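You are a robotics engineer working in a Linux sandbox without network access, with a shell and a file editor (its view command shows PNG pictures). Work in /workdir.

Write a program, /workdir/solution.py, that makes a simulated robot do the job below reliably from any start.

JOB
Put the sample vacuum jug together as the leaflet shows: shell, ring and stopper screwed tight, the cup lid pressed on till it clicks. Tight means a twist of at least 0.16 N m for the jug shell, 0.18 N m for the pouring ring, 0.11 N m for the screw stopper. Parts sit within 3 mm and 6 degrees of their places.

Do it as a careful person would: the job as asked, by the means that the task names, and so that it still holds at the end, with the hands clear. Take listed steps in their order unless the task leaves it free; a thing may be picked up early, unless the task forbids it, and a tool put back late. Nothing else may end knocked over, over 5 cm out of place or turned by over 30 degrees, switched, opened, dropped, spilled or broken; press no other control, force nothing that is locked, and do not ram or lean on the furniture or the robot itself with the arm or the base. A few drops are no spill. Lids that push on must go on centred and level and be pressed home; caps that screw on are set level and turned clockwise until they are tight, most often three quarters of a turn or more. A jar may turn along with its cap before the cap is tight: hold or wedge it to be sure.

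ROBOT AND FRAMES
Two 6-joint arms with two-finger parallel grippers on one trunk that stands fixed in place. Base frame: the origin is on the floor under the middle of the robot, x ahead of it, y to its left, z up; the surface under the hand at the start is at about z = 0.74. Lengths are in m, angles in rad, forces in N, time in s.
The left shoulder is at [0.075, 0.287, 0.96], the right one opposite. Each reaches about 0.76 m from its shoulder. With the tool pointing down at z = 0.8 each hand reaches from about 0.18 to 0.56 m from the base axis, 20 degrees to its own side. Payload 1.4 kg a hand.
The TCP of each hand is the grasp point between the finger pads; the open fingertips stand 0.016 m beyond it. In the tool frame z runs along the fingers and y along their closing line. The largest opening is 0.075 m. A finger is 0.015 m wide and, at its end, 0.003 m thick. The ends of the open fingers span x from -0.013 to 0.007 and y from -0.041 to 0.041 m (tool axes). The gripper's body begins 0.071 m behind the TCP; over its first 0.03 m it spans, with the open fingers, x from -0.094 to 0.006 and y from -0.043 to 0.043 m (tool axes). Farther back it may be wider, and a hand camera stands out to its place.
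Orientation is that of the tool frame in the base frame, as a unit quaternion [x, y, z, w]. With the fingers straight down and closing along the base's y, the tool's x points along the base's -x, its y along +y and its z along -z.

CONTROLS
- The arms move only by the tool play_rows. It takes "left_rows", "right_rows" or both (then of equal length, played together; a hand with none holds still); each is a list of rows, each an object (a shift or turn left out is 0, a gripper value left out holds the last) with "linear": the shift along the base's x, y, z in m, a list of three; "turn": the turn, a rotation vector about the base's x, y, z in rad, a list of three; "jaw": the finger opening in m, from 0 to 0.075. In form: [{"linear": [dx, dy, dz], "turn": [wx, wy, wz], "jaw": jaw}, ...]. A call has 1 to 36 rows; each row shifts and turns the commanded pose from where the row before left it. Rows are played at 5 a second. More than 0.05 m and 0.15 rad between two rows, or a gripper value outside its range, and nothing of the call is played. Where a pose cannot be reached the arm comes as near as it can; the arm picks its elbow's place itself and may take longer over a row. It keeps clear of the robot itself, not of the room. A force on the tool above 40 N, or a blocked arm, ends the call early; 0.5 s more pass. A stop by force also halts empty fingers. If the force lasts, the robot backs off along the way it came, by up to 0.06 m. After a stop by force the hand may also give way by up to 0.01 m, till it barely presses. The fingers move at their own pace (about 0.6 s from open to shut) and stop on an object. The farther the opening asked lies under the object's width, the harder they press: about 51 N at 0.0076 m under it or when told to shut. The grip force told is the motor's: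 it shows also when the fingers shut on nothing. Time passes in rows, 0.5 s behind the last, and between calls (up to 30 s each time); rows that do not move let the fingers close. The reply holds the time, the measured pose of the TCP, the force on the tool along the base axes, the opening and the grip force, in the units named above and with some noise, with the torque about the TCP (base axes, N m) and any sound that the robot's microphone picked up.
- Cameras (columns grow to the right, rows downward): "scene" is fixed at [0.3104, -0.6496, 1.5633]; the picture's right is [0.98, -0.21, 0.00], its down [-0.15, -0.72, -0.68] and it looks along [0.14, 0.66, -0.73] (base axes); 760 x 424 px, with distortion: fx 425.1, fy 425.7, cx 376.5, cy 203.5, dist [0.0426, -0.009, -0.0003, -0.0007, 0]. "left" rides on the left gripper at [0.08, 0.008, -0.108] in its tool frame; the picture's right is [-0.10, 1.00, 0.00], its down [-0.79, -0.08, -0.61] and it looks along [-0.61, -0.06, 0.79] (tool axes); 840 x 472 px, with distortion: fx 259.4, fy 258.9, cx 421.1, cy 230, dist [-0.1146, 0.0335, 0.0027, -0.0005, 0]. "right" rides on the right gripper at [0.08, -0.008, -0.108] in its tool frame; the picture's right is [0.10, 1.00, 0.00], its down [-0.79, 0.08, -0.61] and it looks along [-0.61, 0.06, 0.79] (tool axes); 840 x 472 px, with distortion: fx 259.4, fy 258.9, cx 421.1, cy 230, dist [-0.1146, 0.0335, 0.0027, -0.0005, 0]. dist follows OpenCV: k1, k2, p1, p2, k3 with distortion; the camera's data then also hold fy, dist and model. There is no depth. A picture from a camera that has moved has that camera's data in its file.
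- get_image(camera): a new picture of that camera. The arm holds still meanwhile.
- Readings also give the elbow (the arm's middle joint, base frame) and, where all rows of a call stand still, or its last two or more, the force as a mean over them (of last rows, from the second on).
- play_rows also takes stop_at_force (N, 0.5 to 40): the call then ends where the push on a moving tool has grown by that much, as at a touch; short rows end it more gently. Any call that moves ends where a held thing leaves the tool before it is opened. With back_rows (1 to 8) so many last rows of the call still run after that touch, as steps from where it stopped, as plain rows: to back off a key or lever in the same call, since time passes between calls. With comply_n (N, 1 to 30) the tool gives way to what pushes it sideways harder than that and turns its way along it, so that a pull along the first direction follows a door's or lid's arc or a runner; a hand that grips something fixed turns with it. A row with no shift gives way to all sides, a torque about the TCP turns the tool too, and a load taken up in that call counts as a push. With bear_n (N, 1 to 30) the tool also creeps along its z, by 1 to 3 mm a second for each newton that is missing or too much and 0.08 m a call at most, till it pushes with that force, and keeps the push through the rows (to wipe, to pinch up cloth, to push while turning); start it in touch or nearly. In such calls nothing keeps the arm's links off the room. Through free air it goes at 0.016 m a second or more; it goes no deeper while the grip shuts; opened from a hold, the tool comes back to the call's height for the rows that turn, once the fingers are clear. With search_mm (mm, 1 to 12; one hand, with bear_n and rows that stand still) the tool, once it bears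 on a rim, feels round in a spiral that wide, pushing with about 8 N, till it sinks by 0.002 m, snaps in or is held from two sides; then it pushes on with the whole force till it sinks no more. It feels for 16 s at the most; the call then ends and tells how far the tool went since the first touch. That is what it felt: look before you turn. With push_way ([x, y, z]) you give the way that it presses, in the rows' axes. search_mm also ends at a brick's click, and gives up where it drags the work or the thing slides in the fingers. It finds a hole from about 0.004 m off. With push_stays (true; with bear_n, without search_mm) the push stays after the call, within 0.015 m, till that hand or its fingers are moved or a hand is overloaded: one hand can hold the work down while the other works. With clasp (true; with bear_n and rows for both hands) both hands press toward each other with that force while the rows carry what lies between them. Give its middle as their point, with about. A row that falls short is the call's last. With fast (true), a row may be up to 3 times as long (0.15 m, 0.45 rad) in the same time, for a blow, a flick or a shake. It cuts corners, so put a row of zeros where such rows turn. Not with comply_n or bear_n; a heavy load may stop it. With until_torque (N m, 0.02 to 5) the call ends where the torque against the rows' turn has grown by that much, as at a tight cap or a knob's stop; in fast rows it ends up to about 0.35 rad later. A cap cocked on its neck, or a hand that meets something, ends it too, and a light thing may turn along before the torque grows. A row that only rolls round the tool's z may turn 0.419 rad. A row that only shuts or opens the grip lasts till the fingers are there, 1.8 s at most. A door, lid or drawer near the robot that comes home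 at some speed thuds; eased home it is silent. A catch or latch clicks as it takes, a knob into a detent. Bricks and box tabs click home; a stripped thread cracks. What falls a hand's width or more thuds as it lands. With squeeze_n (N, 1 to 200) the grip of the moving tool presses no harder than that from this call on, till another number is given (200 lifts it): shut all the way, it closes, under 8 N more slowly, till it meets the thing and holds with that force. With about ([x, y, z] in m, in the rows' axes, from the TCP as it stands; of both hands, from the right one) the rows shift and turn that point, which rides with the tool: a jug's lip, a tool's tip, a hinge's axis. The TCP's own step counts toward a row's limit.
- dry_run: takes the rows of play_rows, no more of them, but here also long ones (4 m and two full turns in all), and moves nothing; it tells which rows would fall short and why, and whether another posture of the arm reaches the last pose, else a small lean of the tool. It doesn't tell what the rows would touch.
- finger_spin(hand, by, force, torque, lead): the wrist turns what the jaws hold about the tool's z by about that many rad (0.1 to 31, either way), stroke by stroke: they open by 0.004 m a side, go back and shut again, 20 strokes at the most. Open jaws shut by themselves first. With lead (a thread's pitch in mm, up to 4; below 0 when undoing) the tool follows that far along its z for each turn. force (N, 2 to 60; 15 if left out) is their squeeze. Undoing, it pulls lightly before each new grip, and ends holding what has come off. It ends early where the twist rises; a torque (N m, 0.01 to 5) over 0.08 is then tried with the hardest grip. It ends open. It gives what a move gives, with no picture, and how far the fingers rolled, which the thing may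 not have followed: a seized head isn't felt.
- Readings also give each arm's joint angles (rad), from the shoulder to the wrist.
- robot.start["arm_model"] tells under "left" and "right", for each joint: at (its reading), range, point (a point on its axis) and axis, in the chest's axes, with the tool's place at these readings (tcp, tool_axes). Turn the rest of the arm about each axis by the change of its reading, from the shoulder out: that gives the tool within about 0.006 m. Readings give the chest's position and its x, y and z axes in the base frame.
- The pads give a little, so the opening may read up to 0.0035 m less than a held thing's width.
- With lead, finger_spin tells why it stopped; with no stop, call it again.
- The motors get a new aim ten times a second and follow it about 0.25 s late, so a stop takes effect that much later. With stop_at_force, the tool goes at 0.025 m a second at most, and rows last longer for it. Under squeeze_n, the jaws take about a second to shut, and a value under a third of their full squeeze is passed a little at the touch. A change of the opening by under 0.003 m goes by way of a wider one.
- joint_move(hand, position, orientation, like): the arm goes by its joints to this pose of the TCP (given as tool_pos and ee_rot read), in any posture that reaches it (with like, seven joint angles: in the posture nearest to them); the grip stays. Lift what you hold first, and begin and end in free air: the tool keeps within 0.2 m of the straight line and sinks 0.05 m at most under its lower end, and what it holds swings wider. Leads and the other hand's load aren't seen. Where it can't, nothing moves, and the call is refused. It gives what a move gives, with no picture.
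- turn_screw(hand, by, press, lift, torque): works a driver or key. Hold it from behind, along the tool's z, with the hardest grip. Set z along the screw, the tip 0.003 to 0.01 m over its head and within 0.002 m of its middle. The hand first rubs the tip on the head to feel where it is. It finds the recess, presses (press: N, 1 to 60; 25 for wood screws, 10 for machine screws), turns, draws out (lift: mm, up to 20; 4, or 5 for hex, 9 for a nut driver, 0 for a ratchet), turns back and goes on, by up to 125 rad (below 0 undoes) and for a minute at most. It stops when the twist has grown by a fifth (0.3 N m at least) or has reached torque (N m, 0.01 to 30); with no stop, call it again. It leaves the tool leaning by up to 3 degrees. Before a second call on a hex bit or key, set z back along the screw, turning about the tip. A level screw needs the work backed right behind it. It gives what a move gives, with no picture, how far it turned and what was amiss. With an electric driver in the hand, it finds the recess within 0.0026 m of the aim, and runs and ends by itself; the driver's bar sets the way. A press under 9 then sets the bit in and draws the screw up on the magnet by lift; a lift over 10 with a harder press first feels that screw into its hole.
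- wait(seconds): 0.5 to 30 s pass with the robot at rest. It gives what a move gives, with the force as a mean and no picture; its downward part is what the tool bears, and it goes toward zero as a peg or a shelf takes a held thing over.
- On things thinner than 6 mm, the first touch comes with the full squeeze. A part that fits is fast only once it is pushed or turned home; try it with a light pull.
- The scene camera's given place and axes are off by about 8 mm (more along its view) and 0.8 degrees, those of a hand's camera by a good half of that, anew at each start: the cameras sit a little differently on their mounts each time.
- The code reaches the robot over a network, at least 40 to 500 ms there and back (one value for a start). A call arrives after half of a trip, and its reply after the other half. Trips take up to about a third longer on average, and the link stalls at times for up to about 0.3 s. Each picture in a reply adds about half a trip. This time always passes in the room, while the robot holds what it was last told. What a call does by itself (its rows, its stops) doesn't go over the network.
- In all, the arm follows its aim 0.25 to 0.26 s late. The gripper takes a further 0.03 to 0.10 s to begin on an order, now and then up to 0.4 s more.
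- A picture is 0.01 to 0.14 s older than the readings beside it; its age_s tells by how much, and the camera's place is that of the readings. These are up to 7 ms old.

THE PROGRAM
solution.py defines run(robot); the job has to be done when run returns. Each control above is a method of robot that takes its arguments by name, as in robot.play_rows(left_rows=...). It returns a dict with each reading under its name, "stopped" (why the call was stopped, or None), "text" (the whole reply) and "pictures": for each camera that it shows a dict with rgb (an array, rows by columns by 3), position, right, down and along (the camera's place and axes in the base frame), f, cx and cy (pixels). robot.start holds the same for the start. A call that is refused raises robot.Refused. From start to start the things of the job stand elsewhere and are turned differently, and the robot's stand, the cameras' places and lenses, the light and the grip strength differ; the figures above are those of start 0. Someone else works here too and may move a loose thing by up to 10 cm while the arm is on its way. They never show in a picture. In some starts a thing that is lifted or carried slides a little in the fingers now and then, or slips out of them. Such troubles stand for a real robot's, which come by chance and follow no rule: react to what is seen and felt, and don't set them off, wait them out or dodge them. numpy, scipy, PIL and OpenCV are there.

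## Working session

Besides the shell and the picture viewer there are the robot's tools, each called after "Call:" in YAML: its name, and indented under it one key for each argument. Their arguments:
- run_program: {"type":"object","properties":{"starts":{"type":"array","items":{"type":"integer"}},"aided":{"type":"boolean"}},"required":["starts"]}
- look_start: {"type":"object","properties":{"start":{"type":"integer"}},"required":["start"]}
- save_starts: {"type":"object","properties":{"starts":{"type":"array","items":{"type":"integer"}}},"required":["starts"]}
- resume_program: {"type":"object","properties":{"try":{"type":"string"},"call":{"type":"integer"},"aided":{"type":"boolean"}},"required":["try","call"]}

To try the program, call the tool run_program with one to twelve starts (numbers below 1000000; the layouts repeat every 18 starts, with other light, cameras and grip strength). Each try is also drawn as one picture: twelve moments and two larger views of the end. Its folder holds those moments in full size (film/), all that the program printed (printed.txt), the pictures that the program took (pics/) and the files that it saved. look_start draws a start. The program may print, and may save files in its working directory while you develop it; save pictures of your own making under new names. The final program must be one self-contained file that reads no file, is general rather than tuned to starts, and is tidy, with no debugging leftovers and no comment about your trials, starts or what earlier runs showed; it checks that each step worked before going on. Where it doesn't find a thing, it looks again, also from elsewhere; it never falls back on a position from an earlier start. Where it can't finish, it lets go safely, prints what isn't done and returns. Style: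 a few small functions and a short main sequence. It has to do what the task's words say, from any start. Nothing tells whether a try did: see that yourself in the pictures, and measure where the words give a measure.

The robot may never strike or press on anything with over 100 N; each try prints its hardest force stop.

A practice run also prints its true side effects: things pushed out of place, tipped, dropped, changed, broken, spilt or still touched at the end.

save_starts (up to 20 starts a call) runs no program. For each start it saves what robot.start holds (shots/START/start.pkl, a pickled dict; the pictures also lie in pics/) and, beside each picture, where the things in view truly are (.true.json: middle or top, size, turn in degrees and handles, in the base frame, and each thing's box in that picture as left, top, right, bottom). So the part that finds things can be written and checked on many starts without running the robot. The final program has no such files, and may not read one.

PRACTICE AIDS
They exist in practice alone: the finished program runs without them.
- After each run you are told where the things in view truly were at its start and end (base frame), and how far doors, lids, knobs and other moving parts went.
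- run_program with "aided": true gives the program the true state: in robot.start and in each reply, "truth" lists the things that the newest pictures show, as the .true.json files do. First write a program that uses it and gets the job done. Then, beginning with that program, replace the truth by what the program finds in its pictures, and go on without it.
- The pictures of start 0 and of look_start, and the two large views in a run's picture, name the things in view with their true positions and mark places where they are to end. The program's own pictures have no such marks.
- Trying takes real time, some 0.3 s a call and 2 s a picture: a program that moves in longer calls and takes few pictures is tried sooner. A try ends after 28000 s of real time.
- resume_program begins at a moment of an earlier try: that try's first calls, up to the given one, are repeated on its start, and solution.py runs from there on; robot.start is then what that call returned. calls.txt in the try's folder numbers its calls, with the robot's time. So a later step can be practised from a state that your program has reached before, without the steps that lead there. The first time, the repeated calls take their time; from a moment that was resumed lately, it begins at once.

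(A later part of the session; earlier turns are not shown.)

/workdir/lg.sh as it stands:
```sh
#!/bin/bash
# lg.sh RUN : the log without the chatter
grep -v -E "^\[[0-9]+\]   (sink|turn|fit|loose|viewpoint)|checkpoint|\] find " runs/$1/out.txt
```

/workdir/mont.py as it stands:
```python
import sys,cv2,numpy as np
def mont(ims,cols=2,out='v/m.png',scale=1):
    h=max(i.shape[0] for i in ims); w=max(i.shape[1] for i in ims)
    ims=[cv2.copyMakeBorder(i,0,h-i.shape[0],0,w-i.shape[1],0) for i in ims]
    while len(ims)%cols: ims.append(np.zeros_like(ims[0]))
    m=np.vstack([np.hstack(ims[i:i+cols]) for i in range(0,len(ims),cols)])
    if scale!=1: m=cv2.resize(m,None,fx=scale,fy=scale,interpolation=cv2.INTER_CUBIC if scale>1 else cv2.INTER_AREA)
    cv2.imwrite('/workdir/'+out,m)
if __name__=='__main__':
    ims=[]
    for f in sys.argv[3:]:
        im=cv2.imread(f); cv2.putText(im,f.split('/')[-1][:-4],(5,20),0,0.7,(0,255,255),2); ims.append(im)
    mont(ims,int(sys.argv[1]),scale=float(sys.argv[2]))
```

```bash
cd /workdir && cat src/f_plan.py
```

```text
# ---------------------------------------------------------------- planning

# Where a part can be held: the width there, its middle's distance from the axis, and the heights for the fingertips (mm).
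GRIPS = {"base": [(4.5, 44.6, 12.5, 14)], "cushion": [(58, 0, 2.5, 5)], "liner": [(34.5, 0, 137, 148)], "seal": [(45, 0, 3, 5)],
         "shell": [(51.5, 0, 146, 156)], "handle": [(62, 0, 1, 6)], "ring": [(59, 0, 7, 13), (44, 0, 22.5, 23)],
         "stopper": [(37.5, 0, 32.5, 36)], "cup": [(54, 0, 15, 26)]}
UPTURNED_GRIPS = {"cushion": [(58, 0, 2.5, 4)], "ring": [(59, 0, 11, 18)], "stopper": [(27, 0, 22, 32)], "cup": [(54, 0, 8, 18)]}
PAD = np.array([0, 0, 10 * MM])  # the middle of the fingertips in the tool frame
HOVER = 0.05
Grasp = collections.namedtuple("Grasp", "arm grip width")  # grip: the part's pose in the tool frame
Way = collections.namedtuple("Way", "cost grasp goal")


def raised(pose, height):
    return shift(z=height) @ pose


def backed(tool, distance):
    return tool @ shift(z=-distance)


def spun(pose, count=24):
    return np.array([pose @ turn(2, angle) for angle in np.linspace(0, 2 * np.pi, count, endpoint=False)])


def opening(width, room):
    return min(width + 2 * room, 0.075)


def grip_on(yaw, tilt, aside, height):
    """The grip on an upright part, with the fingers turned by yaw and leaning by tilt, their ends at height."""
    height = height + 5.5 * MM * abs(np.cos(tilt)) + 7 * MM * abs(np.sin(tilt))
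    return inverse(turn(2, yaw) @ shift(0, aside, height) @ turn(1, np.pi - tilt) @ shift(*-PAD))


def round_grip(part, pose):
    """A random grip across the part's axis, the width between the fingers, and how poor a hold it is.

    A part that stands on its head is taken at a slant, so that it can be laid on its side.
    """
    rows, end, tilt = GRIPS[part.name], np.eye(4), RANDOM.choice([RANDOM.uniform(-110, 110), RANDOM.uniform(0, 45)]) * DEG
    if upturned(part, pose):
        rows, end, tilt = UPTURNED_GRIPS[part.name], end_for_end(part), RANDOM.uniform(45, 70) * DEG
    row, shallow = RANDOM.integers(len(rows)), RANDOM.uniform()
    width, aside, low, high = np.array(rows[row]) * MM
    grip = grip_on(RANDOM.uniform(-np.pi, np.pi), tilt, aside * RANDOM.choice([-1, 1]), low + shallow * (high - low))
    return grip @ end, width, 8 * (np.hypot(1, (tilt - 15 * DEG) / (70 * DEG)) - 1) + shallow + 2 * row


def bow_grip(pose):
    """The same for the bow of the handle that lies at pose; the fingers mostly close level."""
    i, shallow, slant = RANDOM.integers(len(BOW) - 1), RANDOM.uniform(), RANDOM.uniform(-70, 70) * DEG
    roll = RANDOM.normal() * RANDOM.choice([0.08, 0.7])
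    along = unit(BOW[i + 1] - BOW[i]) * RANDOM.choice([-1, 1])
    across = unit(np.cross(pose[2, :3], along))
    frame = shift(*(BOW[i] + RANDOM.uniform(0.3, 1) * (BOW[i + 1] - BOW[i])))
    frame[:3, :3] = np.c_[-along, across, np.cross(across, along)]
    tool = (frame @ turn(0, roll) @ shift(z=(11 - 7 * shallow) * MM) @ turn(1, slant)
            @ shift(np.clip(slant / 0.3, -1, 1) * 6.5 * MM, 0, -15.3 * MM))
    return inverse(tool), 2 * BOW_RADIUS, 0.5 + 0.5 * i + shallow + abs(slant) + abs(roll)


def rolled(part, pose, grip):
    """The pose of a part on its side, rolled so that the fingers come from above; any other pose as it is."""
    if not lies(part, pose):
        return pose
    return pose @ turn(2, np.arctan2(-pose[2, 1], -pose[2, 0]) - np.arctan2(grip[2, 1], grip[2, 0]))


def strain(arm, tool, height=0.0):
    """How awkward a tool pose is for the arm; infinite if it, or the way to it from height above, is out of reach."""
    slack, q = arm.slack(tool), arm.joints(tool)
    if slack < 0.07 or height and min(arm.slack(raised(tool, height + 0.015)), arm.slack(backed(tool, HOVER))) < 0.03:
        return np.inf
    return 0.03 / slack ** 1.5 + 0.25 * q[5] ** 2 + (q[4] - np.pi / 2) ** 2


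def arrivals(part, grasp, goals, height, limit):
    """The goals that the grasp reaches with less strain than limit, as (strain, index, pose); the easiest comes first."""
    poses = [rolled(part, goal, grasp.grip) for goal in goals]
    efforts = [strain(grasp.arm, pose @ inverse(grasp.grip), height) for pose in poses]
    return sorted(option for option in zip(efforts, itertools.count(), poses) if option[0] < limit)


def crowding(leeway):
    return np.inf if leeway < 2 * MM else (max(0.016 - leeway, 0) / 0.005) ** 2


def apart(some, others):
    return (cdist(some[:, :3], others[:, :3]) - some[:, 3:] - others[:, 3]).min()


class Bench:
    """The arms and what is known of the things around them."""

    def __init__(self, robot):
        self.robot, self.arms = robot, [Arm(robot, name) for name in SIDE]
        self.board, self.parts = None, {}
        self.jug, self.fastened = [], []

    @property
    def things(self):
        return [self.board, *self.parts.values()]

    def other(self, arm):
        return self.arms[arm is self.arms[0]]

    def over_jug(self, pose):
        return bool(self.jug) and np.linalg.norm((pose - self.jug[0].pose)[:2, 3]) < 0.04

    def room(self, arm, tool, part, width):
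        """How far the fingers can open on each side of the part without coming close to anything else."""
        for room in (0.012, 0.008, 0.006):
            distances = self.distances(arm, arm.joints(tool), opening(width, room))
            if all(distance > 2 * MM for thing, distance in distances.items() if thing not in (part, "ground")):
                return room
        return 0.004

    def move_jug(self, step):
        for part in self.jug:
            part.pose = shift(*step) @ part.pose

    def distances(self, arm, q, width, held=None, grip=None):
        """How far the arm at joint angles q, with what it holds, is from each thing, the ground and the robot."""
        gripper, forearm, rest = arm.body(q, width)
        if held:
            skin = carry(arm.tool_at(q) @ grip, held.skin)
            gripper = np.vstack([gripper, np.c_[skin, np.zeros(len(skin))]])
        moving, other = np.vstack([gripper, forearm]), self.other(arm)
        return {**{thing: (thing.distance(moving[:, :3]) - moving[:, 3]).min() for thing in self.things if thing is not held},
                "ground": (self.board.ground(moving[:, :3]) - moving[:, 3]).min(),
                "robot": min(apart(gripper, rest) - 0.018, apart(moving, np.vstack(other.body(other.q, other.width))) - 0.01)}

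    def clearance(self, arm, q, width, held=None, grip=None):
        return min(self.distances(arm, q, width, held, grip).values())

    def leeway(self, grasp, part, pose, height=HOVER):
        """The room to spare when the open fingers come to the part at pose and lift it by height."""
        arm, grip, width = grasp
        tool, lying, least = pose @ inverse(grip), part.pose, np.inf
        part.pose = pose
        close = ["ground", part, *(self.jug if self.over_jug(pose) else ())]
        for way, held in [(backed(tool, d), None) for d in (0, 0.012, 0.028, HOVER)] + [(raised(tool, h), part) for h in np.arange(height, 0, -0.025)]:
            distances = self.distances(arm, arm.joints(way), opening(width, 0.006 if self.over_jug(pose) else 0.012))
            least = min(least, *(distance for thing, distance in distances.items() if thing not in close or distance < 0 and thing is not held))
            if least < 0:
                break
        part.pose = lying
        return least

    def grasps(self, part, pose, count):
        """Of some random grasps, those that are in reach at pose, with their cost."""
        for _ in range(count):
            grip, width, cost = bow_grip(pose) if part.name == "handle" and RANDOM.uniform() < 0.7 else round_grip(part, pose)
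            tool = pose @ inverse(grip)
            for arm in self.arms if tool[2, 2] < -0.2 else ():
                effort = strain(arm, tool, HOVER)
                if effort < np.inf:
                    yield cost + effort, Grasp(arm, grip, width)

    def plan(self, part, pose, goals, height=HOVER, counts=(2000, 6000, 30000), limit=np.inf, onward=lambda index: 0):
        """The cheapest way, if any costs less than limit, to take the part from pose to one of the goals.

        The goal is entered from height above, and onward tells the cost of going on from it. More and more
        grasps are tried until one is good.
        """
        best = Way(limit, None, None)
        for count in counts:
            tried = 0
            for start, grasp in sorted(self.grasps(part, pose, count), key=lambda option: option[0]):
                if start >= best.cost or tried > count ** 0.5:
                    break
                start += crowding(self.leeway(grasp, part, pose))
                ends = arrivals(part, grasp, goals, height, best.cost - start) if start < best.cost else []
                tried += bool(ends)
                for end, index, goal in ends:
                    cost = start + end
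                    if cost < best.cost and (cost := cost + crowding(self.leeway(grasp, part, goal, height))) < best.cost:
                        best = min(best, Way(cost + onward(index), grasp, goal), key=lambda way: way.cost)
            if len(counts) > 1: log("plan", part.name, count, tried, round(best.cost, 2)) #D
            if best.cost < 3:
                break
        return best

    def free_spots(self, part, spread, count):
        """Places on the table, well apart, where the part has spread all round and both arms reach it; the best comes first."""
        spots = np.array(list(itertools.product(np.arange(0.26, 0.56, 0.01), np.arange(-0.4, 0.6, 0.01), [0])))
        spots[:, 2] = self.board.floor(spots)
        pieces = [piece for thing in self.things if thing is not part for piece in thing.pieces()]
        others = np.vstack([*pieces, *self.board.margins(), [(0.16, y, 0) for y in spots[:100, 1]]])
        room = cdist(spots[:, :2], others[:, :2]).min(1) - spread
        reach = cdist(spots[:, :2], [(0.06, 0.3), (0.06, -0.3)])
        cost = np.where(room > 0.008, reach.max(1) + 4 * np.maximum(0.28 - reach.min(1), 0) + 3 * np.maximum(0.055 - room, 0), np.inf)
        best = []
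        while len(best) < count and cost.min() < np.inf:
            best.append(spots[cost.argmin()])
            cost[np.linalg.norm(spots - best[-1], axis=1) < 0.1] = np.inf
        return best

    def viewpoints(self, arm, point, subjects):
        """Joint angles at which the arm's camera sees the subjects around point from two different sides."""
        skin = np.vstack([carry(thing.pose, thing.skin) for thing in subjects])
        skin = RANDOM.choice(skin[np.linalg.norm(skin - point, axis=1) < 0.12], 80)
        other, options, chosen = self.other(arm), [], []
        obstacles = [Balls(np.vstack(other.body(other.q, other.width))), *(thing for thing in self.things if thing not in subjects)]
        for spread in np.linspace(0.5, 1.5, 4000):
            bearing, (down, farther, twist) = RANDOM.uniform(-0.4, 2.4) * -arm.side, RANDOM.normal(size=3) * spread
            sight = tool_pose(point, bearing, (65 - 8 * down) * DEG) @ shift(z=-0.2 - 0.06 * abs(farther))
            camera = sight @ turn(2, twist + np.pi / 2) @ turn(0, RANDOM.uniform(-0.55, -0.15)) @ turn(1, RANDOM.uniform(-0.7, 0.7))
            options.append((strain(arm, camera @ inverse(arm.mount)) / 2 + (down ** 2 + farther ** 2) / 2, bearing, camera @ inverse(arm.mount)))
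        while len(chosen) < 2:
            best = 12, None, None
            for cost, bearing, tool in sorted(options, key=lambda option: option[0]):
                if cost < best[0]:
                    q = arm.joints(tool)
                    cost += 8 * (1 - arm.preview(q).shows(arm.preview(q).project(skin)).mean())
                    if cost < best[0] and self.clearance(arm, q, 0.075) > 0.025:
                        cost += 8 * np.any([thing.hides(skin, arm.preview(q).pose[:3, 3]) for thing in obstacles], 0).mean()
                        best = min(best, (cost, bearing, q), key=lambda option: option[0])
            log("  viewpoint", arm.name, round(best[0], 2), best[1] and round(best[1] / DEG), best[2]) #D
            if best[2] is None:
                break
            chosen.append(best[2])
            options = [(cost + 5 * np.cos(bearing - best[1]) ** 2, bearing, tool) for cost, bearing, tool in options]
        return chosen

    def route(self, arm, goal, width):
        """Joint angles that lead the arm through free air to goal, on a short way that keeps a held part low; or None."""
        def clearance(q):
            return self.clearance(arm, q, width, arm.held, arm.grip)

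        def free(a, b):
            count = int(np.abs(b - a).max() / 0.04) + 2
            return all(outreach(q) > 0.05 and clearance(q) > min(0.02, *(room + 0.04 * np.abs(q - end).max() for end, room in ends))
                       for q in RANDOM.permutation(np.linspace(a, b, count)[1:-1]))

        def detour(via):
            return np.linalg.norm([via - start, via - goal], axis=1).sum() + 8 * bool(arm.held) * arm.tool_at(via)[2, 3]

        def joined(ways, via):
            nearby = ways[:1] + sorted(ways[1:], key=lambda way: np.linalg.norm(way[-1] - via))[:3]
            return next(([*way, via] for way in nearby if free(way[-1], via)), [])

        def shortened(way):
            farthest = next(i for i in range(len(way) - 1, 0, -1) if i == 1 or free(way[0], way[i]))
            return [way[farthest]] + (shortened(way[farthest:]) if way[farthest + 1:] else [])

        start = arm.q
        ends, outward, inward = [(end, clearance(end) - 0.002) for end in (start, goal)], [[start]], [[goal]]
        if free(start, goal):
            return [goal]
        vias = [start + (goal - start) * RANDOM.uniform() + spread * RANDOM.normal((0, -0.4, -0.6, 0, 0, 0)) for spread in np.linspace(0.1, 0.8, 2000)]
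        for via in sorted([PARKED, *vias], key=detour):
            if arm.slack(arm.tool_at(via)) > 0.05 and np.allclose(arm.joints(arm.tool_at(via)), via, atol=0.01) and clearance(via) > 0.03:
                out, back = joined(outward, via), joined(inward, via)
                if out and back:
                    return shortened(out + back[-2::-1])
                outward += [out] * bool(out)
                inward += [back] * bool(back)

    def travel(self, arm, goal, jaw=None):
        """Takes the arm through free air to the joint angles goal."""
        waypoints = self.route(arm, goal, max(arm.width, jaw or 0))
        if not waypoints:
            raise Trouble("there is no free way for the arm")
        log("route", len(waypoints), arm.held and arm.held.name, [round(arm.tool_at(q)[2, 3], 2) for q in waypoints]) #D
        arm.swing(waypoints, pace=0.6 if arm.held else 1.0, jaw=jaw)
```

```bash
cd /workdir && cat src/a_geo.py; ./lg.sh 022_start109 | cut -c1-220 | tail -70; ls runs/022_start109 runs/022_start109/keep | head -80
```

```text
"""Puts the sample vacuum jug together in the order of its leaflet.

Both arms are first calibrated against the work board with their own cameras. Every part is then
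found by matching its outline, picked up, measured in the fingers, set on the jug and checked.
"""
import collections
import contextlib
import functools
import itertools

import cv2
import numpy as np
from scipy.optimize import least_squares
from scipy.spatial.distance import cdist
from scipy.spatial.transform import Rotation

MM, DEG = 1e-3, np.pi / 180
UP = np.array([0.0, 0.0, 1.0])
RANDOM = np.random.default_rng(1)


class Trouble(Exception):
    """A step did not work out."""


# ---------------------------------------------------------------- poses (4 x 4 matrices)

def unit(v):
    return v / np.maximum(np.linalg.norm(v, axis=-1, keepdims=True), 1e-12)


def shift(x=0.0, y=0.0, z=0.0):
    pose = np.eye(4)
    pose[:3, 3] = x, y, z
    return pose


def turn(axis, angle):
    i, j = (axis + 1) % 3, (axis + 2) % 3
    pose = np.eye(4)
    pose[i, i] = pose[j, j] = np.cos(angle)
    pose[j, i], pose[i, j] = np.sin(angle), -np.sin(angle)
    return pose


def inverse(pose):
    back = np.eye(4)
    back[:3, :3] = pose[:3, :3].T
    back[:3, 3] = -pose[:3, 3] @ pose[:3, :3]
    return back


def carry(pose, points):
    return points @ pose[:3, :3].T + pose[:3, 3]


def nudged(pose, step):
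    """The pose shifted by step[:3] and turned about its own origin by step[3:], in base axes."""
    moved = pose.copy()
    moved[:3, 3] += step[:3]
    moved[:3, :3] = Rotation.from_rotvec(step[3:]).as_matrix() @ pose[:3, :3]
    return moved


def gap(start, end):
    """The step that nudges start onto end."""
    return np.r_[end[:3, 3] - start[:3, 3], Rotation.from_matrix(end[:3, :3] @ start[:3, :3].T).as_rotvec()]


def aligned(pose, axis):
    """The pose turned by the shortest way until its z lies along axis."""
    normal = np.cross(pose[:3, 2], axis)
    angle = np.arctan2(np.linalg.norm(normal), pose[:3, 2] @ axis)
    return nudged(pose, np.r_[0, 0, 0, (unit(normal) if normal.any() else pose[:3, 0]) * angle])


def lean(pose):
    return np.arccos(np.clip(pose[2, 2], -1, 1))


# ---------------------------------------------------------------- the arms' kinematics

SIDE = {"left": 1, "right": -1}
JOINT_LOW = np.array([-2.583, -1.535, 0.035, -1.535, 0.035, -2.059])
JOINT_HIGH = np.array([3.019, 2.059, 3.054, 1.535, 3.106, 2.059])
FOOT_TILT = np.array([0, -0.88]) * DEG
UPPER_ARM, FOREARM, FOREARM_BEND, WRIST, HAND, CRANK = 0.264, 0.25224, 0.24017, 0.074, 0.1663, 0.044


def links(side, q):
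    """Poses of the shoulder, elbow, wrist, hand and tool at joint angles q."""
    shoulder = shift(0.06, 0.3 * side, 0.96) @ turn(2, -side * q[0]) @ shift(0.02) @ turn(1, q[1])
    elbow = shoulder @ shift(z=UPPER_ARM) @ turn(1, q[2] - FOREARM_BEND)
    wrist = elbow @ shift(z=FOREARM) @ turn(1, q[3] + FOREARM_BEND)
    hand = wrist @ shift(z=WRIST) @ turn(0, -side * (q[4] - np.pi / 2))
    return shoulder, elbow, wrist, hand, hand @ turn(2, -side * q[5]) @ shift(CRANK, 0, HAND)


def joints_for(side, tool):
    """Joint angles for a tool pose; a pose out of reach gives a straight arm."""
    centre = tool[:3, 3] - CRANK * tool[:3, 0] - HAND * tool[:3, 2] - (0.06, 0.3 * side, 0.96)
    yaw = np.arctan2(centre[1], centre[0])
    m = turn(2, -yaw) @ tool
    pitch = np.arctan2(m[0, 2], m[2, 2]) % (2 * np.pi)
    out, up = np.hypot(*centre[:2]) - 0.02 - WRIST * np.sin(pitch), centre[2] - WRIST * np.cos(pitch)
    bend = np.arccos(np.clip((out ** 2 + up ** 2 - UPPER_ARM ** 2 - FOREARM ** 2) / (2 * UPPER_ARM * FOREARM), -1, 1))
    lift = np.arctan2(out, up) - np.arctan2(FOREARM * np.sin(bend), UPPER_ARM + FOREARM * np.cos(bend))
    return np.array([-side * yaw, lift, bend + FOREARM_BEND, pitch - lift - bend - FOREARM_BEND,
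                     np.pi / 2 + side * np.arcsin(np.clip(m[1, 2], -1, 1)), -side * np.arctan2(m[1, 0], m[1, 1])])


def outreach(q):
    """How far the wrist is out from the shoulder's upright axis."""
    return 0.02 + UPPER_ARM * np.sin(q[1]) + FOREARM * np.sin(q[1] + q[2] - FOREARM_BEND) + WRIST * np.sin(q[1] + q[2] + q[3])


def sag(q):
    """How far the joints give under the arm's own weight, unseen by their readings."""
    upper_arm, forearm, hand = np.sin([q[1], q[1] + q[2] - FOREARM_BEND, q[1] + q[2] + q[3]]) * (1, 1, np.sin(q[4]))
    elbow = 0.25 * forearm + 0.08 * hand
    return np.array([0, 0.41 * upper_arm + elbow, elbow - 0.15, 0.48 * hand, 0, 0]) * DEG


def tool_pose(place, yaw=0.0, pitch=0.0, roll=0.0):
    """Fingers down, then leaning away from the robot by pitch and to the side by roll."""
    return shift(*place) @ turn(2, yaw) @ turn(0, roll) @ turn(1, np.pi - pitch)


[235]  closed 0.051 [0.8 1.3 2.3]
[237]  measure shell 0.63 [ 0.25  -0.805  0.046 -0.066  0.013 -0.005] off truth [-1.424 -1.495  0.879] lean 0.6/1 age 0
[237] route 2 shell [np.float64(1.02), np.float64(1.1)]
[242] route 2 None [np.float64(1.05), np.float64(1.02)]
[244]  measure shell 0.65 [-0.268  0.42  -0.278  0.035 -0.034 -0.006] off truth [-2.434  1.076  1.031] lean 1.3/2 age 0
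[244]  jug seal 3 [0.46 0.65] [ 0.451 -0.506  0.701]
[244]  aligned shell est [ -0.557   5.743 186.556] true [2. 3.] (mid est [0.546 3.673]) ages 0,0 off truth [-2.428  1.013  0.761] lean 1.5/2 age 0
[253] route 1 None [np.float64(1.02)]
[255]  measure shell 0.64 [ 0.266 -0.102 -0.655 -0.16   0.001 -0.004] off truth [-2.467  0.566  0.285] lean 0.4/0 age 0
[255]  jug base 3 [0.36 0.63] [-0.251 -0.408  0.61 ]
[255]  aligned shell est [ 0.094  0.463 24.059] true [1. 0.] (mid est [-0.107  0.545]) ages 0,0 off truth [-2.332  0.477 -0.094] lean 0.2/0 age 0
[267]  rests shell 0 4.865534219084866
[272]  jug seal 1 [0.43 0.69] [ 0.519 -0.06  -1.294]
[272]  jug seal 1 [0.44 0.68] [ 0.345 -0.197 -1.267]
[272] inspect shell left 0.68 [0.787 0.01  6.603] [-1.465  0.948  0.183] lean 0.3/0 age 0
[272] route 1 None [np.float64(1.02)]
[273] route 2 None [np.float64(1.01), np.float64(0.95)]
[274] screw shell left [  60. -164. -176.]
[275]  jug seal 1 [0.36 0.58] [1.974 1.113 0.045]
[275]  jug seal 1 [0.34 0.57] [2.087 0.623 0.067]
[275] inspect shell left 0.58 [-0.486 -0.286  6.86 ] [-0.351  1.293  0.485] lean 0.2/0 age 0
[281]  jug seal 1 [0.6  0.69] [-1.264 -3.987 -0.049]
[281]  jug seal 1 [0.63 0.69] [-1.255 -4.115 -0.017]
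[281] inspect shell left 0.69 [-0.754  1.628  6.907] [-2.148 -1.126  0.514] lean 0.2/0 age 0
[289]  closed 0.0513 [-0.3  0.6  0.7]
[311]  jug seal 1 [0.62 0.66] [-2.28  -2.514 -0.046]
[311]  jug seal 1 [0.6  0.66] [-2.332 -2.607 -0.005]
[311] inspect shell left 0.66 [0.384 0.225 5.175] [-2.403 -0.82   0.736] lean 0.2/0 age 0
[317]  closed 0.0506 [ 0.2 -0.1  1.4]
[339]  jug seal 1 [0.59 0.65] [-1.917 -2.359 -0.01 ]
[339]  jug seal 1 [0.57 0.65] [-1.865 -2.593  0.028]
[339] inspect shell left 0.65 [0.076 0.033 2.573] [-1.718 -0.87   0.125] lean 0.1/0 age 0
[348]  closed 0.0513 [-1.1 -0.3  0.1]
[367] TIGHT shell 0.259 28 0.008
[372]  jug seal 1 [0.38 0.52] [ 0.713 -1.439  0.031]
[372]  jug seal 1 [0.37 0.52] [ 0.752 -1.419  0.044]
[372] inspect shell left 0.52 [-0.641 -0.102  1.367] [-0.136  1.134  0.95 ] lean 0.2/0 age 0
[372] route 1 None [np.float64(1.02)]
[373] plan handle 2000 0 inf
[373] plan handle 6000 0 inf
[373] plan handle 30000 0 inf
[373] plan handle 2000 0 inf
[373] plan handle 6000 0 inf
[373] plan handle 30000 5 8.93
[373] route 1 None [np.float64(0.8)]
[375] pick handle left width 0.012199999999999999 tilt 47 match 0.59 moved [ 1.467 -0.594 -1.819 -0.381 -0.099  0.12 ] off truth [-0.171 -0.38  -0.831] lean 90.1/90 age 0
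[380]  at grasp [-0.22   0.349  0.687  0.031  0.082  0.032] [-2.2  0.5  0.2] [-3.377 -4.029 -3.724 -0.007  0.47   0.312]
[381]  closed 0.0112 [0.6 0.  1.2]
[383]  measure handle 0.32 [ -6.06    6.909 -13.341  11.351  13.782   5.71 ] off truth [ 17.054 -12.628 -22.604] lean 108.6/86 age 0
[383] route 3 handle [np.float64(0.85), np.float64(0.83), np.float64(0.82)]
[385]  measure handle 0.16 [-1.203 -0.432  0.992  0.426 -0.307  0.558] off truth [ 16.275  17.562 -14.412] lean 90.7/72 age 0
[395] set down handle 0.03 [33.508 18.765 11.759] lean 91.7/90 age 0
[395] TROUBLE the handle has not stayed where it was put
[400] STOP ['clock: 809.0', 'left_tool_pos: [0.2903, 0.1413, 0.8018]'] [1.032 0.542 2.148 0.874 2.55  2.056]
[400] TROUBLE the left arm was stopped: a pose is out of reach
[405] STOP ['clock: 817.0', 'left_tool_pos: [0.2877, 0.1395, 0.8011]'] [1.034 0.54  2.143 0.88  2.529 2.057]
[405] TROUBLE the left arm was stopped: a pose is out of reach
[407] STOP ['clock: 820.2', 'left_tool_pos: [0.2877, 0.1394, 0.8012]'] [1.035 0.54  2.142 0.881 2.529 2.057]
[407] TROUBLE the left arm was stopped: a pose is out of reach
[412] STOP ['clock: 828.4', 'left_tool_pos: [0.2878, 0.1385, 0.8004]'] [1.036 0.541 2.144 0.874 2.529 2.058]
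[412] TROUBLE the left arm was stopped: a pose is out of reach
[414] STOP ['clock: 831.6', 'left_tool_pos: [0.2878, 0.1384, 0.8004]'] [1.036 0.541 2.143 0.874 2.529 2.058]
[414] TROUBLE the left arm was stopped: a pose is out of reach
[416] STOP ['clock: 834.7', 'left_tool_pos: [0.2878, 0.1383, 0.8004]'] [1.037 0.54  2.145 0.873 2.529 2.058]
[416] TROUBLE the left arm was stopped: a pose is out of reach
[418] STOP ['clock: 838.0', 'left_tool_pos: [0.2879, 0.1383, 0.8004]'] [1.036 0.54  2.145 0.872 2.529 2.058]
[418] TROUBLE the left arm was stopped: a pose is out of reach
[420] STOP ['clock: 841.1', 'left_tool_pos: [0.2879, 0.1382, 0.8004]'] [1.036 0.541 2.144 0.873 2.529 2.058]
[420] TROUBLE the left arm was stopped: a pose is out of reach
[422] STOP ['clock: 844.2', 'left_tool_pos: [0.2879, 0.1382, 0.8004]'] [1.036 0.541 2.144 0.873 2.529 2.058]
runs/022_start109:
calls.txt
ck_base_on.pkl
ck_cushion_on.pkl
ck_liner_on.pkl
ck_seal_on.pkl
ck_shell_fast.pkl
ck_shell_on.pkl
ck_stock0.pkl
ck_trouble0.pkl
ck_trouble1.pkl
ck_trouble2.pkl
ck_trouble3.pkl
ck_trouble4.pkl
ck_trouble5.pkl
ck_trouble6.pkl
ck_trouble7.pkl
ck_trouble8.pkl
film
film.png
keep
out.txt
pics
printed.txt
rec.pkl
solution.py

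runs/022_start109/keep:
032_locate.pkl
032_survey.pkl
034_hover_base.pkl
041_measure_base.pkl
043_measure_base.pkl
054_down_base.pkl
057_hover_cushion.pkl
065_measure_cushion.pkl
067_align_cushion.pkl
067_measure_cushion.pkl
075_align_cushion.pkl
075_measure_cushion.pkl
099_align_cushion.pkl
099_measure_cushion.pkl
125_inspect_cushion.pkl
128_hover_liner.pkl
139_measure_liner.pkl
146_align_liner.pkl
146_measure_liner.pkl
160_align_liner.pkl
160_measure_liner.pkl
177_inspect_liner.pkl
180_hover_seal.pkl
187_measure_seal.pkl
189_align_seal.pkl
189_measure_seal.pkl
195_align_seal.pkl
195_measure_seal.pkl
224_inspect_seal.pkl
227_hover_shell.pkl
237_measure_shell.pkl
244_align_shell.pkl
244_measure_shell.pkl
255_align_shell.pkl
255_measure_shell.pkl
272_inspect_shell.pkl
275_inspect_shell.pkl
281_inspect_shell.pkl
311_inspect_shell.pkl
339_inspect_shell.pkl
372_inspect_shell.pkl
375_hover_handle.pkl
383_measure_handle.pkl
385_measure_handle.pkl
395_down_handle.pkl
```

```bash
cd /workdir && grep -n -A14 "^\[38[1-3]\]" runs/022_start109/out.txt | cut -c1-200 | head -50; cat off.py; cat t79.py; cat t80.py; cat runs/022_start109/printed.txt | tail -20
```

```text
336:[381]  closed 0.0112 [0.6 0.  1.2]
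337:[383]   loose [0.17 0.25 0.32]
338:[383]  measure handle 0.32 [ -6.06    6.909 -13.341  11.351  13.782   5.71 ] off truth [ 17.054 -12.628 -22.604] lean 108.6/86 age 0
339:[383] route 3 handle [np.float64(0.85), np.float64(0.83), np.float64(0.82)]
340-[385]   loose [0.16 0.17 0.16 0.24]
341-[385]  measure handle 0.16 [-1.203 -0.432  0.992  0.426 -0.307  0.558] off truth [ 16.275  17.562 -14.412] lean 90.7/72 age 0
342-[389]   sink 5.1 0.9 [-0.071 -0.436 -7.959 -0.107 -0.314  0.08 ] [0.1 1.4 2.6] [-0.18  0.23 -0.08]
343-[390]   sink 0.1 1.33 [-0.831  0.026 -7.766 -0.205 -0.415  0.215] [-0.7  2.3  9.7] [-1.04  1.04 -0.2 ]
344-[395] set down handle 0.03 [33.508 18.765 11.759] lean 91.7/90 age 0
345-[395] TROUBLE the handle has not stayed where it was put
346-[395] checkpoint trouble0
347-[400] STOP ['clock: 809.0', 'left_tool_pos: [0.2903, 0.1413, 0.8018]'] [1.032 0.542 2.148 0.874 2.55  2.056]
348-[400] TROUBLE the left arm was stopped: a pose is out of reach
349-[400] checkpoint trouble1
350-[405] STOP ['clock: 817.0', 'left_tool_pos: [0.2877, 0.1395, 0.8011]'] [1.034 0.54  2.143 0.88  2.529 2.057]
351-[405] TROUBLE the left arm was stopped: a pose is out of reach
352-[405] checkpoint trouble2
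353-[407] STOP ['clock: 820.2', 'left_tool_pos: [0.2877, 0.1394, 0.8012]'] [1.035 0.54  2.142 0.881 2.529 2.057]
# offline helpers: load src modules and recorded runs
import pickle,time,glob,sys,os
for f in sorted(glob.glob('/workdir/src/[a-z]_*.py')): exec(compile(open(f).read(),f,'exec'))
from mont import mont
log=print if os.environ.get('V') else (lambda *a:None)
np.set_printoptions(precision=3,suppress=True,linewidth=200)
NAMES={'rubber cushion':'cushion','silvered glass liner':'liner','neck seal':'seal','jug handle':'handle','jug shell':'shell','pouring ring':'ring','screw stopper':'stopper','cup lid':'cup','jug base':'base','grey work board':'board'}
class Fake:
    def __init__(s,start): s.start=start
def load(run,upto=None):
    start,calls=pickle.load(open(f'/workdir/runs/{run}/rec.pkl','rb'))
    arms=[Arm(Fake(start),n) for n in SIDE]
    views=[];truth={};scene=None
    for n,k,r in [("s",{},start)]+calls[:upto]:
        for t in r.get('truth',[]) or []:
            if t['name'] in NAMES: truth[NAMES[t['name']]]=t
        if 'left_tool_pos' in r:
            for a in arms: a.read(r)
        if n=='get_image':
            if k['camera']=='scene': scene=r['pictures']['scene']
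            else:
                a=arms[k['camera']=='right']; views.append(View(a,r['pictures'][a.name]))
    return arms,views,truth,scene
def draw(view,things,scale=1,crop=None,col=(0,255,255),mask=True):
    im=np.ascontiguousarray(np.clip(view.rgb*view.arm.gain,0,255).astype('uint8')[:,:,::-1])
    o=np.zeros(2)
    if crop is not None:
        o=np.array(crop[:2]); M=np.array([[scale,0,-o[0]*scale],[0,scale,-o[1]*scale]],float)
        im=cv2.warpAffine(im,M,(int(crop[2]*scale),int(crop[3]*scale)),flags=cv2.INTER_CUBIC)
    elif scale!=1: im=cv2.warpAffine(im,np.array([[scale,0,0],[0,scale,0]],float),(int(840*scale),int(472*scale)),flags=cv2.INTER_CUBIC)
    if mask and crop is None and scale==1:
        cs,_=cv2.findContours(view.mask,cv2.RETR_LIST,cv2.CHAIN_APPROX_SIMPLE); cv2.drawContours(im,cs,-1,(255,0,255),1)
    for t in things:
        p,_=view.outline(t,t.pose,things)
        if len(p):
            for u in (view.project(p)-o)*scale: cv2.circle(im,(int(u[0]*16),int(u[1]*16)),10,col,-1,cv2.LINE_AA,4)
    return im
def zoom(view,things,point,size,n=320,**k):
    c=view.project(np.array(point,float)); h=size/2*view.focal[0]/max(0.02,carry(inverse(view.pose),np.array(point,float))[2])
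    im=draw(view,things,n/(2*h),(c[0]-h,c[1]-h,2*h+.01,2*h+.01),**k)
    return im[:n,:n]
def calibrated(run):
    arms,views,truth,scene=load(run,32); views=views[:14]
    for a in arms: balance(a,[v for v in views if v.arm is a]); fit_mount(a,[v for v in views if v.arm is a])
    board=rough_calibration(views,arms); adjust(views,{board:doubt((20,20,0),(0,0,5))},(24,12,6,3),arms=arms)
    return arms,views,truth,board
class _U(pickle.Unpickler):  # dev
    def persistent_load(s,n): return globals().get(n)
def kept(path,fresh=True):
    n,truth,(views,things)=_U(open(path,'rb')).load()
    for v in views:
        if not hasattr(v.arm,'gain'): balance(v.arm,[v])
        if not hasattr(v,'blockers'): v.blockers=[]
    if fresh:
        for t in things:
            if t.name=='board': t.__init__(t.pose)
            else: t.__init__(t.name,t.pose)
    return views,things,truth
def named(things,n): return next(t for t in things if t.name==n)
def ck(path):
    n,truth,b=_U(open(path,'rb')).load(); b.board=Board(b.board.pose)
    for p in b.parts.values(): at=p.picked_at; p.__init__(p.name,p.pose); p.picked_at=at
    for a in b.arms:
        if not hasattr(a,'finder'): a.finder=next(v for v in kept(os.path.dirname(path)+'/keep/032_survey.pkl')[0] if v.arm.name==a.name); a.finder.arm=a
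    return b,truth
keep=checkpoint=lambda *a:None; off_truth=true_gap=lambda p:''
from off import *
from off import _U
# does a looser fit help or harm? (from the pose that was accepted)
for run in sys.argv[1:]:
    for f in sorted(glob.glob(f'runs/{run}/keep/*measure_*.pkl')):
        n,truth,(views,things)=_U(open(f,'rb')).load(); name=f.split('_')[-1][:-4]
        part=next(t for t in things[1:] if t.name==name); v=views[0]; arm=v.arm; start=part.pose; t=truth[name]
        if t['call']!=n: continue
        err=lambda:(round(np.linalg.norm(carry(part.pose,part.middle)-t['centre'])/MM),round(lean(part.pose)/DEG-t['tilt']))
        e0=err(); res=[]
        for L in (0.3,7):
            part.pose=start; m=adjust([v],{part:slip(arm,L)},(max(6,min(8*L,40)),4,2.5),things,tries=200+int(150*L))[part]; res.append((round(m,2),err()))
        if res[1][0]>res[0][0]+0.05 or abs(e0[1])>4 or e0[0]>7: print(run,f.split('/')[-1],e0,*[(float(m),e) for m,e in res],flush=True)
from off import *
from off import _U
# multi-start measurement of the held handle
for run in sys.argv[1:]:
    for f in sorted(glob.glob(f'runs/{run}/keep/*measure_handle.pkl')):
        n,truth,(views,things)=_U(open(f,'rb')).load(); name='handle'
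        part=next(t for t in things[1:] if t.name==name); v=views[0]; arm=v.arm; start=part.pose; t=truth[name]
        if t['call']!=n: continue
        err=lambda:(round(np.linalg.norm(carry(part.pose,part.middle)-t['centre'])/MM),round(lean(part.pose)/DEG-t['tilt']))
        e0=err(); m0=adjust([v],{part:slip(arm,0.3)},(6,4,2.5),things,tries=200)[part]; t0=time.time(); found=[]
        if m0>0.7: continue
        pad=arm.tool@shift(*PAD)
        for i in range(40):
            part.pose=pad@nudged(np.eye(4),RANDOM.normal(size=6)*np.repeat([2*MM,10*DEG],3))@inverse(pad)@start
            m=adjust([v],{part:slip(arm,3)},(24,8,2.5),things,tries=300)[part]; found.append((m,part.pose))
        found.sort(key=lambda x:-x[0]); m,part.pose=found[0]
        if m>m0+0.05 or e0[0]>7: print(run,f.split('/')[-1][:3],e0,'%.2f -> %.2f'%(m0,m),err(),np.round([x[0] for x in found[1:5]],2),round(time.time()-t0),flush=True)
Trouble: the handle has not stayed where it was put.
Trouble: the left arm was stopped: a pose is out of reach.
Trouble: the left arm was stopped: a pose is out of reach.
Trouble: the left arm was stopped: a pose is out of reach.
Trouble: the left arm was stopped: a pose is out of reach.
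Trouble: the left arm was stopped: a pose is out of reach.
Trouble: the left arm was stopped: a pose is out of reach.
Trouble: the left arm was stopped: a pose is out of reach.
Trouble: the left arm was stopped: a pose is out of reach.
Not done: handle, ring, stopper, cup
```

```bash
cd /workdir && grep -h -B1 "measure handle" runs/020_start*/out.txt runs/022_start*/out.txt | grep -v '^--' | cut -c1-190 | awk 'NR%2==1{a=$0} NR%2==0{print a " || " $0}' | sed -e 's/  */ /g' | cut -c1-220 | tail -70
```

```text
[410] loose 3 0.75 || [410] measure handle 0.74 [ 1.505 -0.219 -0.472 0.054 0.333 0.491] off truth [ 0.234 -0.073 0.585] lean 87.8/88 age 0
[413] loose 3 0.86 || [413] measure handle 0.85 [-1.561 0.832 -1.005 -0.113 -0.144 0.101] off truth [-0.733 0.657 -1.25 ] lean 0.8/1 age 0
[418] loose 3 0.82 || [418] measure handle 0.82 [ 0.291 -0.059 0.114 0.001 0.036 -0.163] off truth [-1.135 1.239 -1.167] lean 0.4/1 age 0
[385] loose 3 0.29 || [385] measure handle 0.18 [ 3.991 -1.749 -3.592 -1.964 -0.128 -2.167] off truth [17.067 0.068 0.737] lean 93.0/86 age 0
[387] loose 3 0.19 || [387] measure handle 0.19 [ 3.17 4.327 -1.144 -8.163 5.686 0.195] off truth [ 9.627 20.294 2.115] lean 98.8/83 age 0
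[439] loose 3 0.77 || [439] measure handle 0.77 [ 0.318 0.394 0.234 -0.74 0.24 0.555] off truth [ 1.475 -1.857 -0.48 ] lean 90.5/90 age 0
[442] loose 3 0.81 || [442] measure handle 0.79 [-0.087 0.441 -0.953 0.009 -0.03 0.467] off truth [-1.043 1.176 -1.59 ] lean 0.3/1 age 0
[446] loose 3 0.8 || [446] measure handle 0.8 [ 0.201 0.357 0.107 -0.15 -0.136 -0.122] off truth [-0.302 1.901 -1.032] lean 0.3/0 age 0
[490] loose 3 0.84 || [490] measure handle 0.83 [ 0.219 -0.781 -0.355 -0.038 -0.409 0.641] off truth [-0.483 0.976 0.604] lean 90.8/91 age 0
[493] loose 3 0.75 || [493] measure handle 0.74 [-0.201 1.186 -0.137 0.097 0.096 0.498] off truth [-3.184 -0.419 -1.447] lean 90.7/91 age 0
[516] loose 3 0.65 || [516] measure handle 0.65 [-0.275 0.991 2.123 -4.358 1.516 -1.556] off truth [-2.009 -1.069 -0.588] lean 94.1/94 age 0
[519] loose 3 0.63 || [519] measure handle 0.62 [-0.479 -0.632 -0.089 0.056 -0.232 0.295] off truth [-2.52 -2.011 0.432] lean 0.7/1 age 0
[525] loose 3 0.68 || [525] measure handle 0.67 [ 0.058 0.099 -0.277 0.047 -0.05 -0.06 ] off truth [-2.487 -1.779 1.317] lean 0.3/1 age 0
[421] loose [0.7 0.68 0.66] || [421] measure handle 0.7 [-2.971 -3.539 -1.189 0.598 0.768 -1.578] off truth [-1.261 -0.193 0.635] lean 92.1/93 age 0
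[423] loose [0.7 0.69 0.68 0.64] || [423] measure handle 0.7 [ 0.104 0.448 0.259 -0.316 -0.09 0.157] off truth [ 0.082 -0.699 0.029] lean 92.0/92 age 0
[448] loose [0.72 0.72 0.67] || [448] measure handle 0.72 [-0.429 -3.116 0.432 -0.467 1.992 -0.832] off truth [-0.35 -2.906 0.467] lean 91.2/91 age 0
[451] loose [0.82 0.83 0.83 0.79] || [451] measure handle 0.82 [-0.131 0.331 -0.921 0.263 -0.121 -0.003] off truth [-1.917 -1.354 -1.509] lean 1.0/1 age 0
[455] loose [0.8 0.81 0.81 0.76] || [455] measure handle 0.8 [-0.053 -0.201 0.182 0.096 0.175 -0.173] off truth [-1.916 -1.518 -1.942] lean 0.4/1 age 0
[440] loose [0.64 0.64 0.59] || [440] measure handle 0.64 [-2.409 -0.346 -1.694 -0.706 0.294 0.455] off truth [-0.627 3.248 -1.074] lean 92.1/92 age 0
[442] loose [0.64 0.63 0.64 0.59] || [442] measure handle 0.64 [-0.81 -0.364 0.256 -0.02 0.275 0.687] off truth [-2.345 0.642 -0.032] lean 91.9/92 age 0
[466] loose [0.95 0.96 0.91] || [466] measure handle 0.95 [ 0.144 -0.167 0.179 -0.358 0.047 -0.354] off truth [-1.681 -0.646 1.413] lean 90.2/90 age 0
[468] loose [0.91 0.92 0.92 0.87] || [468] measure handle 0.91 [-0.117 0.04 -0.247 -0.059 0.016 0.223] off truth [-1.132 1.161 -1.157] lean 0.3/0 age 0
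[472] loose [0.92 0.92 0.92 0.87] || [472] measure handle 0.92 [ 0.205 0.115 -0.215 0.034 -0.122 0.46 ] off truth [-1.6 0.777 -1.293] lean 0.2/0 age 0
[414] loose [0.66 0.65 0.61] || [414] measure handle 0.66 [ 0.694 -1.484 0.27 0.046 -0.378 -0.142] off truth [ 0.929 -0.39 -0.312] lean 44.1/43 age 0
[417] loose [0.5 0.54 0.53 0.49] || [417] measure handle 0.5 [-1.406 -1.06 -0.914 -0.18 0.098 -0.488] off truth [-1.8 0.143 -1.113] lean 0.6/0 age 0
[421] loose [0.48 0.49 0.49 0.44] || [421] measure handle 0.48 [ 0.056 -0.012 -0.069 -0.183 -0.036 -0.207] off truth [-0.518 -0.767 -0.918] lean 0.2/0 age 0
[399] loose [0.6 0.73 0.74] || [399] measure handle 0.73 [ 0.964 3.789 1.318 -7.104 -2.812 3.182] off truth [ 2.344 -0.115 -0.452] lean 96.6/97 age 0
[402] loose [0.74 0.75 0.75 0.7 ] || [402] measure handle 0.74 [ 0.068 -0.392 -1.135 0.207 0.76 -0.291] off truth [-0.386 -0.427 -0.063] lean 1.3/2 age 0
[406] loose [0.75 0.75 0.75 0.7 ] || [406] measure handle 0.75 [-0.041 1.018 0.732 -0.001 -0.118 0.131] off truth [-0.728 0.652 -0.637] lean 0.1/1 age 0
[549] loose [0.67 0.71 0.69] || [549] measure handle 0.67 [ 0.226 -0.093 -0.373 1.902 0.98 0.228] off truth [-1.043 3.15 0.752] lean 92.3/93 age 0
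[551] loose [0.55 0.59 0.65 0.63] || [551] measure handle 0.65 [-0.182 1.606 -1.541 -2.418 -2.587 -1.714] off truth [-0.587 1.324 -0.349] lean 3.1/2 age 0
[555] loose [0.56 0.59 0.67 0.63] || [555] measure handle 0.67 [-4.58 0.271 -1.074 -2.003 0.745 4.032] off truth [-1.906 2.024 -1.296] lean 2.4/3 age 0
[578] loose [0.65 0.64 0.65 0.62] || [578] measure handle 0.65 [-0.235 -0.207 0.156 0.221 -0.059 0.095] off truth [-1.708 1.94 -1.189] lean 0.3/4 age 0
[406] loose [0.7 0.71 0.66] || [406] measure handle 0.7 [ 0.162 -1.434 -0.61 1.076 0.605 1.078] off truth [ 1.038 0.234 -0.011] lean 92.9/93 age 0
[408] loose [0.67 0.69 0.69 0.65] || [408] measure handle 0.67 [-1.295 -0.096 -0.277 -0.207 -0.073 0.646] off truth [-0.993 0.687 -2.535] lean 90.8/91 age 0
[432] loose [0.93 0.93 0.89] || [432] measure handle 0.93 [ 0.01 -0.184 1.122 0.623 2.439 1.001] off truth [-0.488 -0.922 1.495] lean 91.5/91 age 0
[434] loose [0.9 0.9 0.88 0.85] || [434] measure handle 0.9 [-0.164 0.156 -0.074 0.138 0.017 0.04 ] off truth [-1.2 -0.082 -0.444] lean 0.8/1 age 0
[438] loose [0.89 0.88 0.88 0.85] || [438] measure handle 0.89 [ 0.232 0.261 0.125 -0.036 0.027 0.533] off truth [-0.99 -0.039 -0.623] lean 0.4/1 age 0
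[420] loose [0.12 0.14 0.36] || [420] measure handle 0.36 [ 11.031 17.781 12.275 -11.632 -4.663 29.583] off truth [18.828 -5.523 49.576] lean 99.9/93 age 0
[473] loose [0.25 0.72 0.72] || [473] measure handle 0.72 [ 2.225 -1.049 -10.551 2.351 0.686 0.793] off truth [23.986 8.663 12.903] lean 90.7/93 age 0
[475] loose [0.03 0.09 0.4 0.62] || [475] measure handle 0.62 [ 0.592 5.117 4.886 0.089 3.216 -0.595] off truth [ 3.495 3.113 -4.137] lean 89.8/90 age 0
[505] loose [0.2 0.63 0.79] || [505] measure handle 0.79 [ -1.65 3.339 2.199 -10.923 -8.901 -0.218] off truth [ 2.466 1.939 -0.365] lean 103.7/105 age 0
[508] loose [0.73 0.74 0.75 0.71] || [508] measure handle 0.73 [-0.178 -0.222 -0.543 -0.584 0.421 0.377] off truth [ 2.087 2.471 -1.485] lean 0.9/3 age 0
[515] loose [0.83 0.83 0.81 0.79] || [515] measure handle 0.83 [-0.376 -0.16 -0.272 0.219 -0.112 -0.135] off truth [ 2.431 0.584 -2.027] lean 89.2/91 age 0
[563] loose [0.78 0.79 0.75] || [563] measure handle 0.78 [ 1.231 0.864 -0.54 -0.725 0.385 -1.836] off truth [1.943 1.63 0.619] lean 90.6/91 age 0
[566] loose [0.75 0.8 0.79 0.79] || [566] measure handle 0.75 [ 0.191 -0.014 -1.647 -0.275 0.964 0.584] off truth [ 0.653 1.63 -0.356] lean 1.1/1 age 0
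[570] loose [0.8 0.78 0.77 0.78] || [570] measure handle 0.8 [-0.273 -0.023 0.336 0.182 -0.263 -0.154] off truth [ 1.904 1.128 -0.663] lean 0.2/2 age 0
[383] loose [0.17 0.25 0.32] || [383] measure handle 0.32 [ -6.06 6.909 -13.341 11.351 13.782 5.71 ] off truth [ 17.054 -12.628 -22.604] lean 108.6/86 age 0
[385] loose [0.16 0.17 0.16 0.24] || [385] measure handle 0.16 [-1.203 -0.432 0.992 0.426 -0.307 0.558] off truth [ 16.275 17.562 -14.412] lean 90.7/72 age 0
[361] loose [0.26 0.51 0.47] || [361] measure handle 0.51 [-0.254 -0.238 -0.045 -7.234 -5.764 8.59 ] off truth [-1.522 -0.638 -0.012] lean 44.4/44 age 0
[364] loose [0.62 0.64 0.64 0.6 ] || [364] measure handle 0.62 [-1.196 1.161 0.686 0.228 0.223 -0.165] off truth [-0.282 2.789 -1.658] lean 0.3/0 age 0
[366] loose [0.6 0.6 0.6 0.55] || [366] measure handle 0.6 [-0.044 -0.029 -0.773 -0. -0.149 0.03 ] off truth [-0.404 3.478 -1.565] lean 0.1/0 age 0
[395] loose [0.72 0.73 0.68] || [395] measure handle 0.72 [ 1.544 1.002 -0.04 -0.096 0.157 0.152] off truth [ 4.123 1.579 -0.79 ] lean 89.8/89 age 0
[398] loose [0.69 0.69 0.69 0.65] || [398] measure handle 0.69 [ 0.695 -0.901 -0.75 -0.296 -0.318 -0.04 ] off truth [-0.048 -0.259 -1.989] lean 1.0/1 age 0
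[401] loose [0.69 0.7 0.7 0.65] || [401] measure handle 0.69 [-0.31 0.312 0.052 0.237 0.311 0.13 ] off truth [ 0.017 0.503 -1.862] lean 0.0/1 age 0
[401] loose [0.66 0.66 0.64] || [401] measure handle 0.66 [ 0.367 -1.214 -1.363 -0.76 0.101 -0.359] off truth [ 1.116 -1.101 -2.435] lean 47.7/47 age 0
[403] loose [0.37 0.38 0.39 0.58] || [403] measure handle 0.58 [ 7.226 -13.088 13.928 11.26 -1.318 -6.695] off truth [ 3.072 -2.299 9.088] lean 11.0/0 age 0
[415] loose [0.43 0.44 0.45 0.54] || [415] measure handle 0.54 [-2.296 -8.461 8.18 8.863 -2.409 -0.04 ] off truth [ 1.628 -4.094 12.011] lean 11.4/9 age 0
[435] loose [0.46 0.47 0.48 0.54] || [435] measure handle 0.54 [ 1.882 -7.437 13.707 10.905 -2.83 -3.208] off truth [ 4.749 -7.654 15.972] lean 13.2/12 age 0
[499] loose [0.2 0.23 0.35 0.57] || [499] measure handle 0.57 [-2.623 17.704 -5.814 -2.132 -2.099 4.171] off truth [ 0.77 0.406 -0.769] lean 3.7/5 age 0
[569] loose [0.71 0.69 0.69 0.73] || [569] measure handle 0.71 [ 0.003 0.064 0.383 0.189 0.005 -0.003] off truth [0.484 1.852 0.044] lean 0.2/1 age 0
[641] loose [0.82 0.81 0.81 0.81] || [641] measure handle 0.82 [ 0.035 0.148 0.04 0.109 0. -0.092] off truth [ 0.318 -0.667 -1.004] lean 43.4/44 age 0
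[695] loose [0.65 0.65 0.6 ] || [695] measure handle 0.65 [ 0.257 -0.375 0.572 0.01 -0.397 -0.573] off truth [-2.407 -0.524 -0.583] lean 44.7/45 age 0
[697] loose [0.58 0.57 0.57 0.53] || [697] measure handle 0.58 [-0.407 -0.195 -1.122 0.023 0.009 -0.136] off truth [-1.895 0.246 -1.411] lean 0.3/1 age 0
[701] loose [0.55 0.55 0.55 0.5 ] || [701] measure handle 0.55 [ 0.237 0.01 0.348 0.072 -0.026 0.062] off truth [-1.342 0.933 -2.466] lean 0.2/1 age 0
[360] loose [0.2 0.23 0.4 ] || [360] measure handle 0.4 [-17.242 35.268 25.162 29.293 -2.421 25.436] off truth [-3.231 -0.1 5.18 ] lean 103.7/92 age 0
[362] loose [0.18 0.2 0.23 0.32] || [362] measure handle 0.32 [ 2.726 0.296 -3.185 12.659 -12.327 1.609] off truth [ 3.165 3.12 -1.821] lean 79.1/79 age 0
[383] loose [0.73 0.73 0.69] || [383] measure handle 0.73 [ 1.284 0.739 0.261 -0.934 1.084 0.331] off truth [ 1.168 -1.267 -0.41 ] lean 91.3/91 age 0
[386] loose [0.79 0.79 0.79 0.75] || [386] measure handle 0.79 [ 0.124 0.346 -0.742 -0.271 0.079 -0.142] off truth [-0.833 -0.884 -0.738] lean 0.7/1 age 0
[391] loose [0.75 0.75 0.76 0.7 ] || [391] measure handle 0.75 [-0.842 -0.175 -0.028 0.091 0.012 -0.054] off truth [-0.036 -0.09 -1.041] lean 0.2/0 age 0
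```

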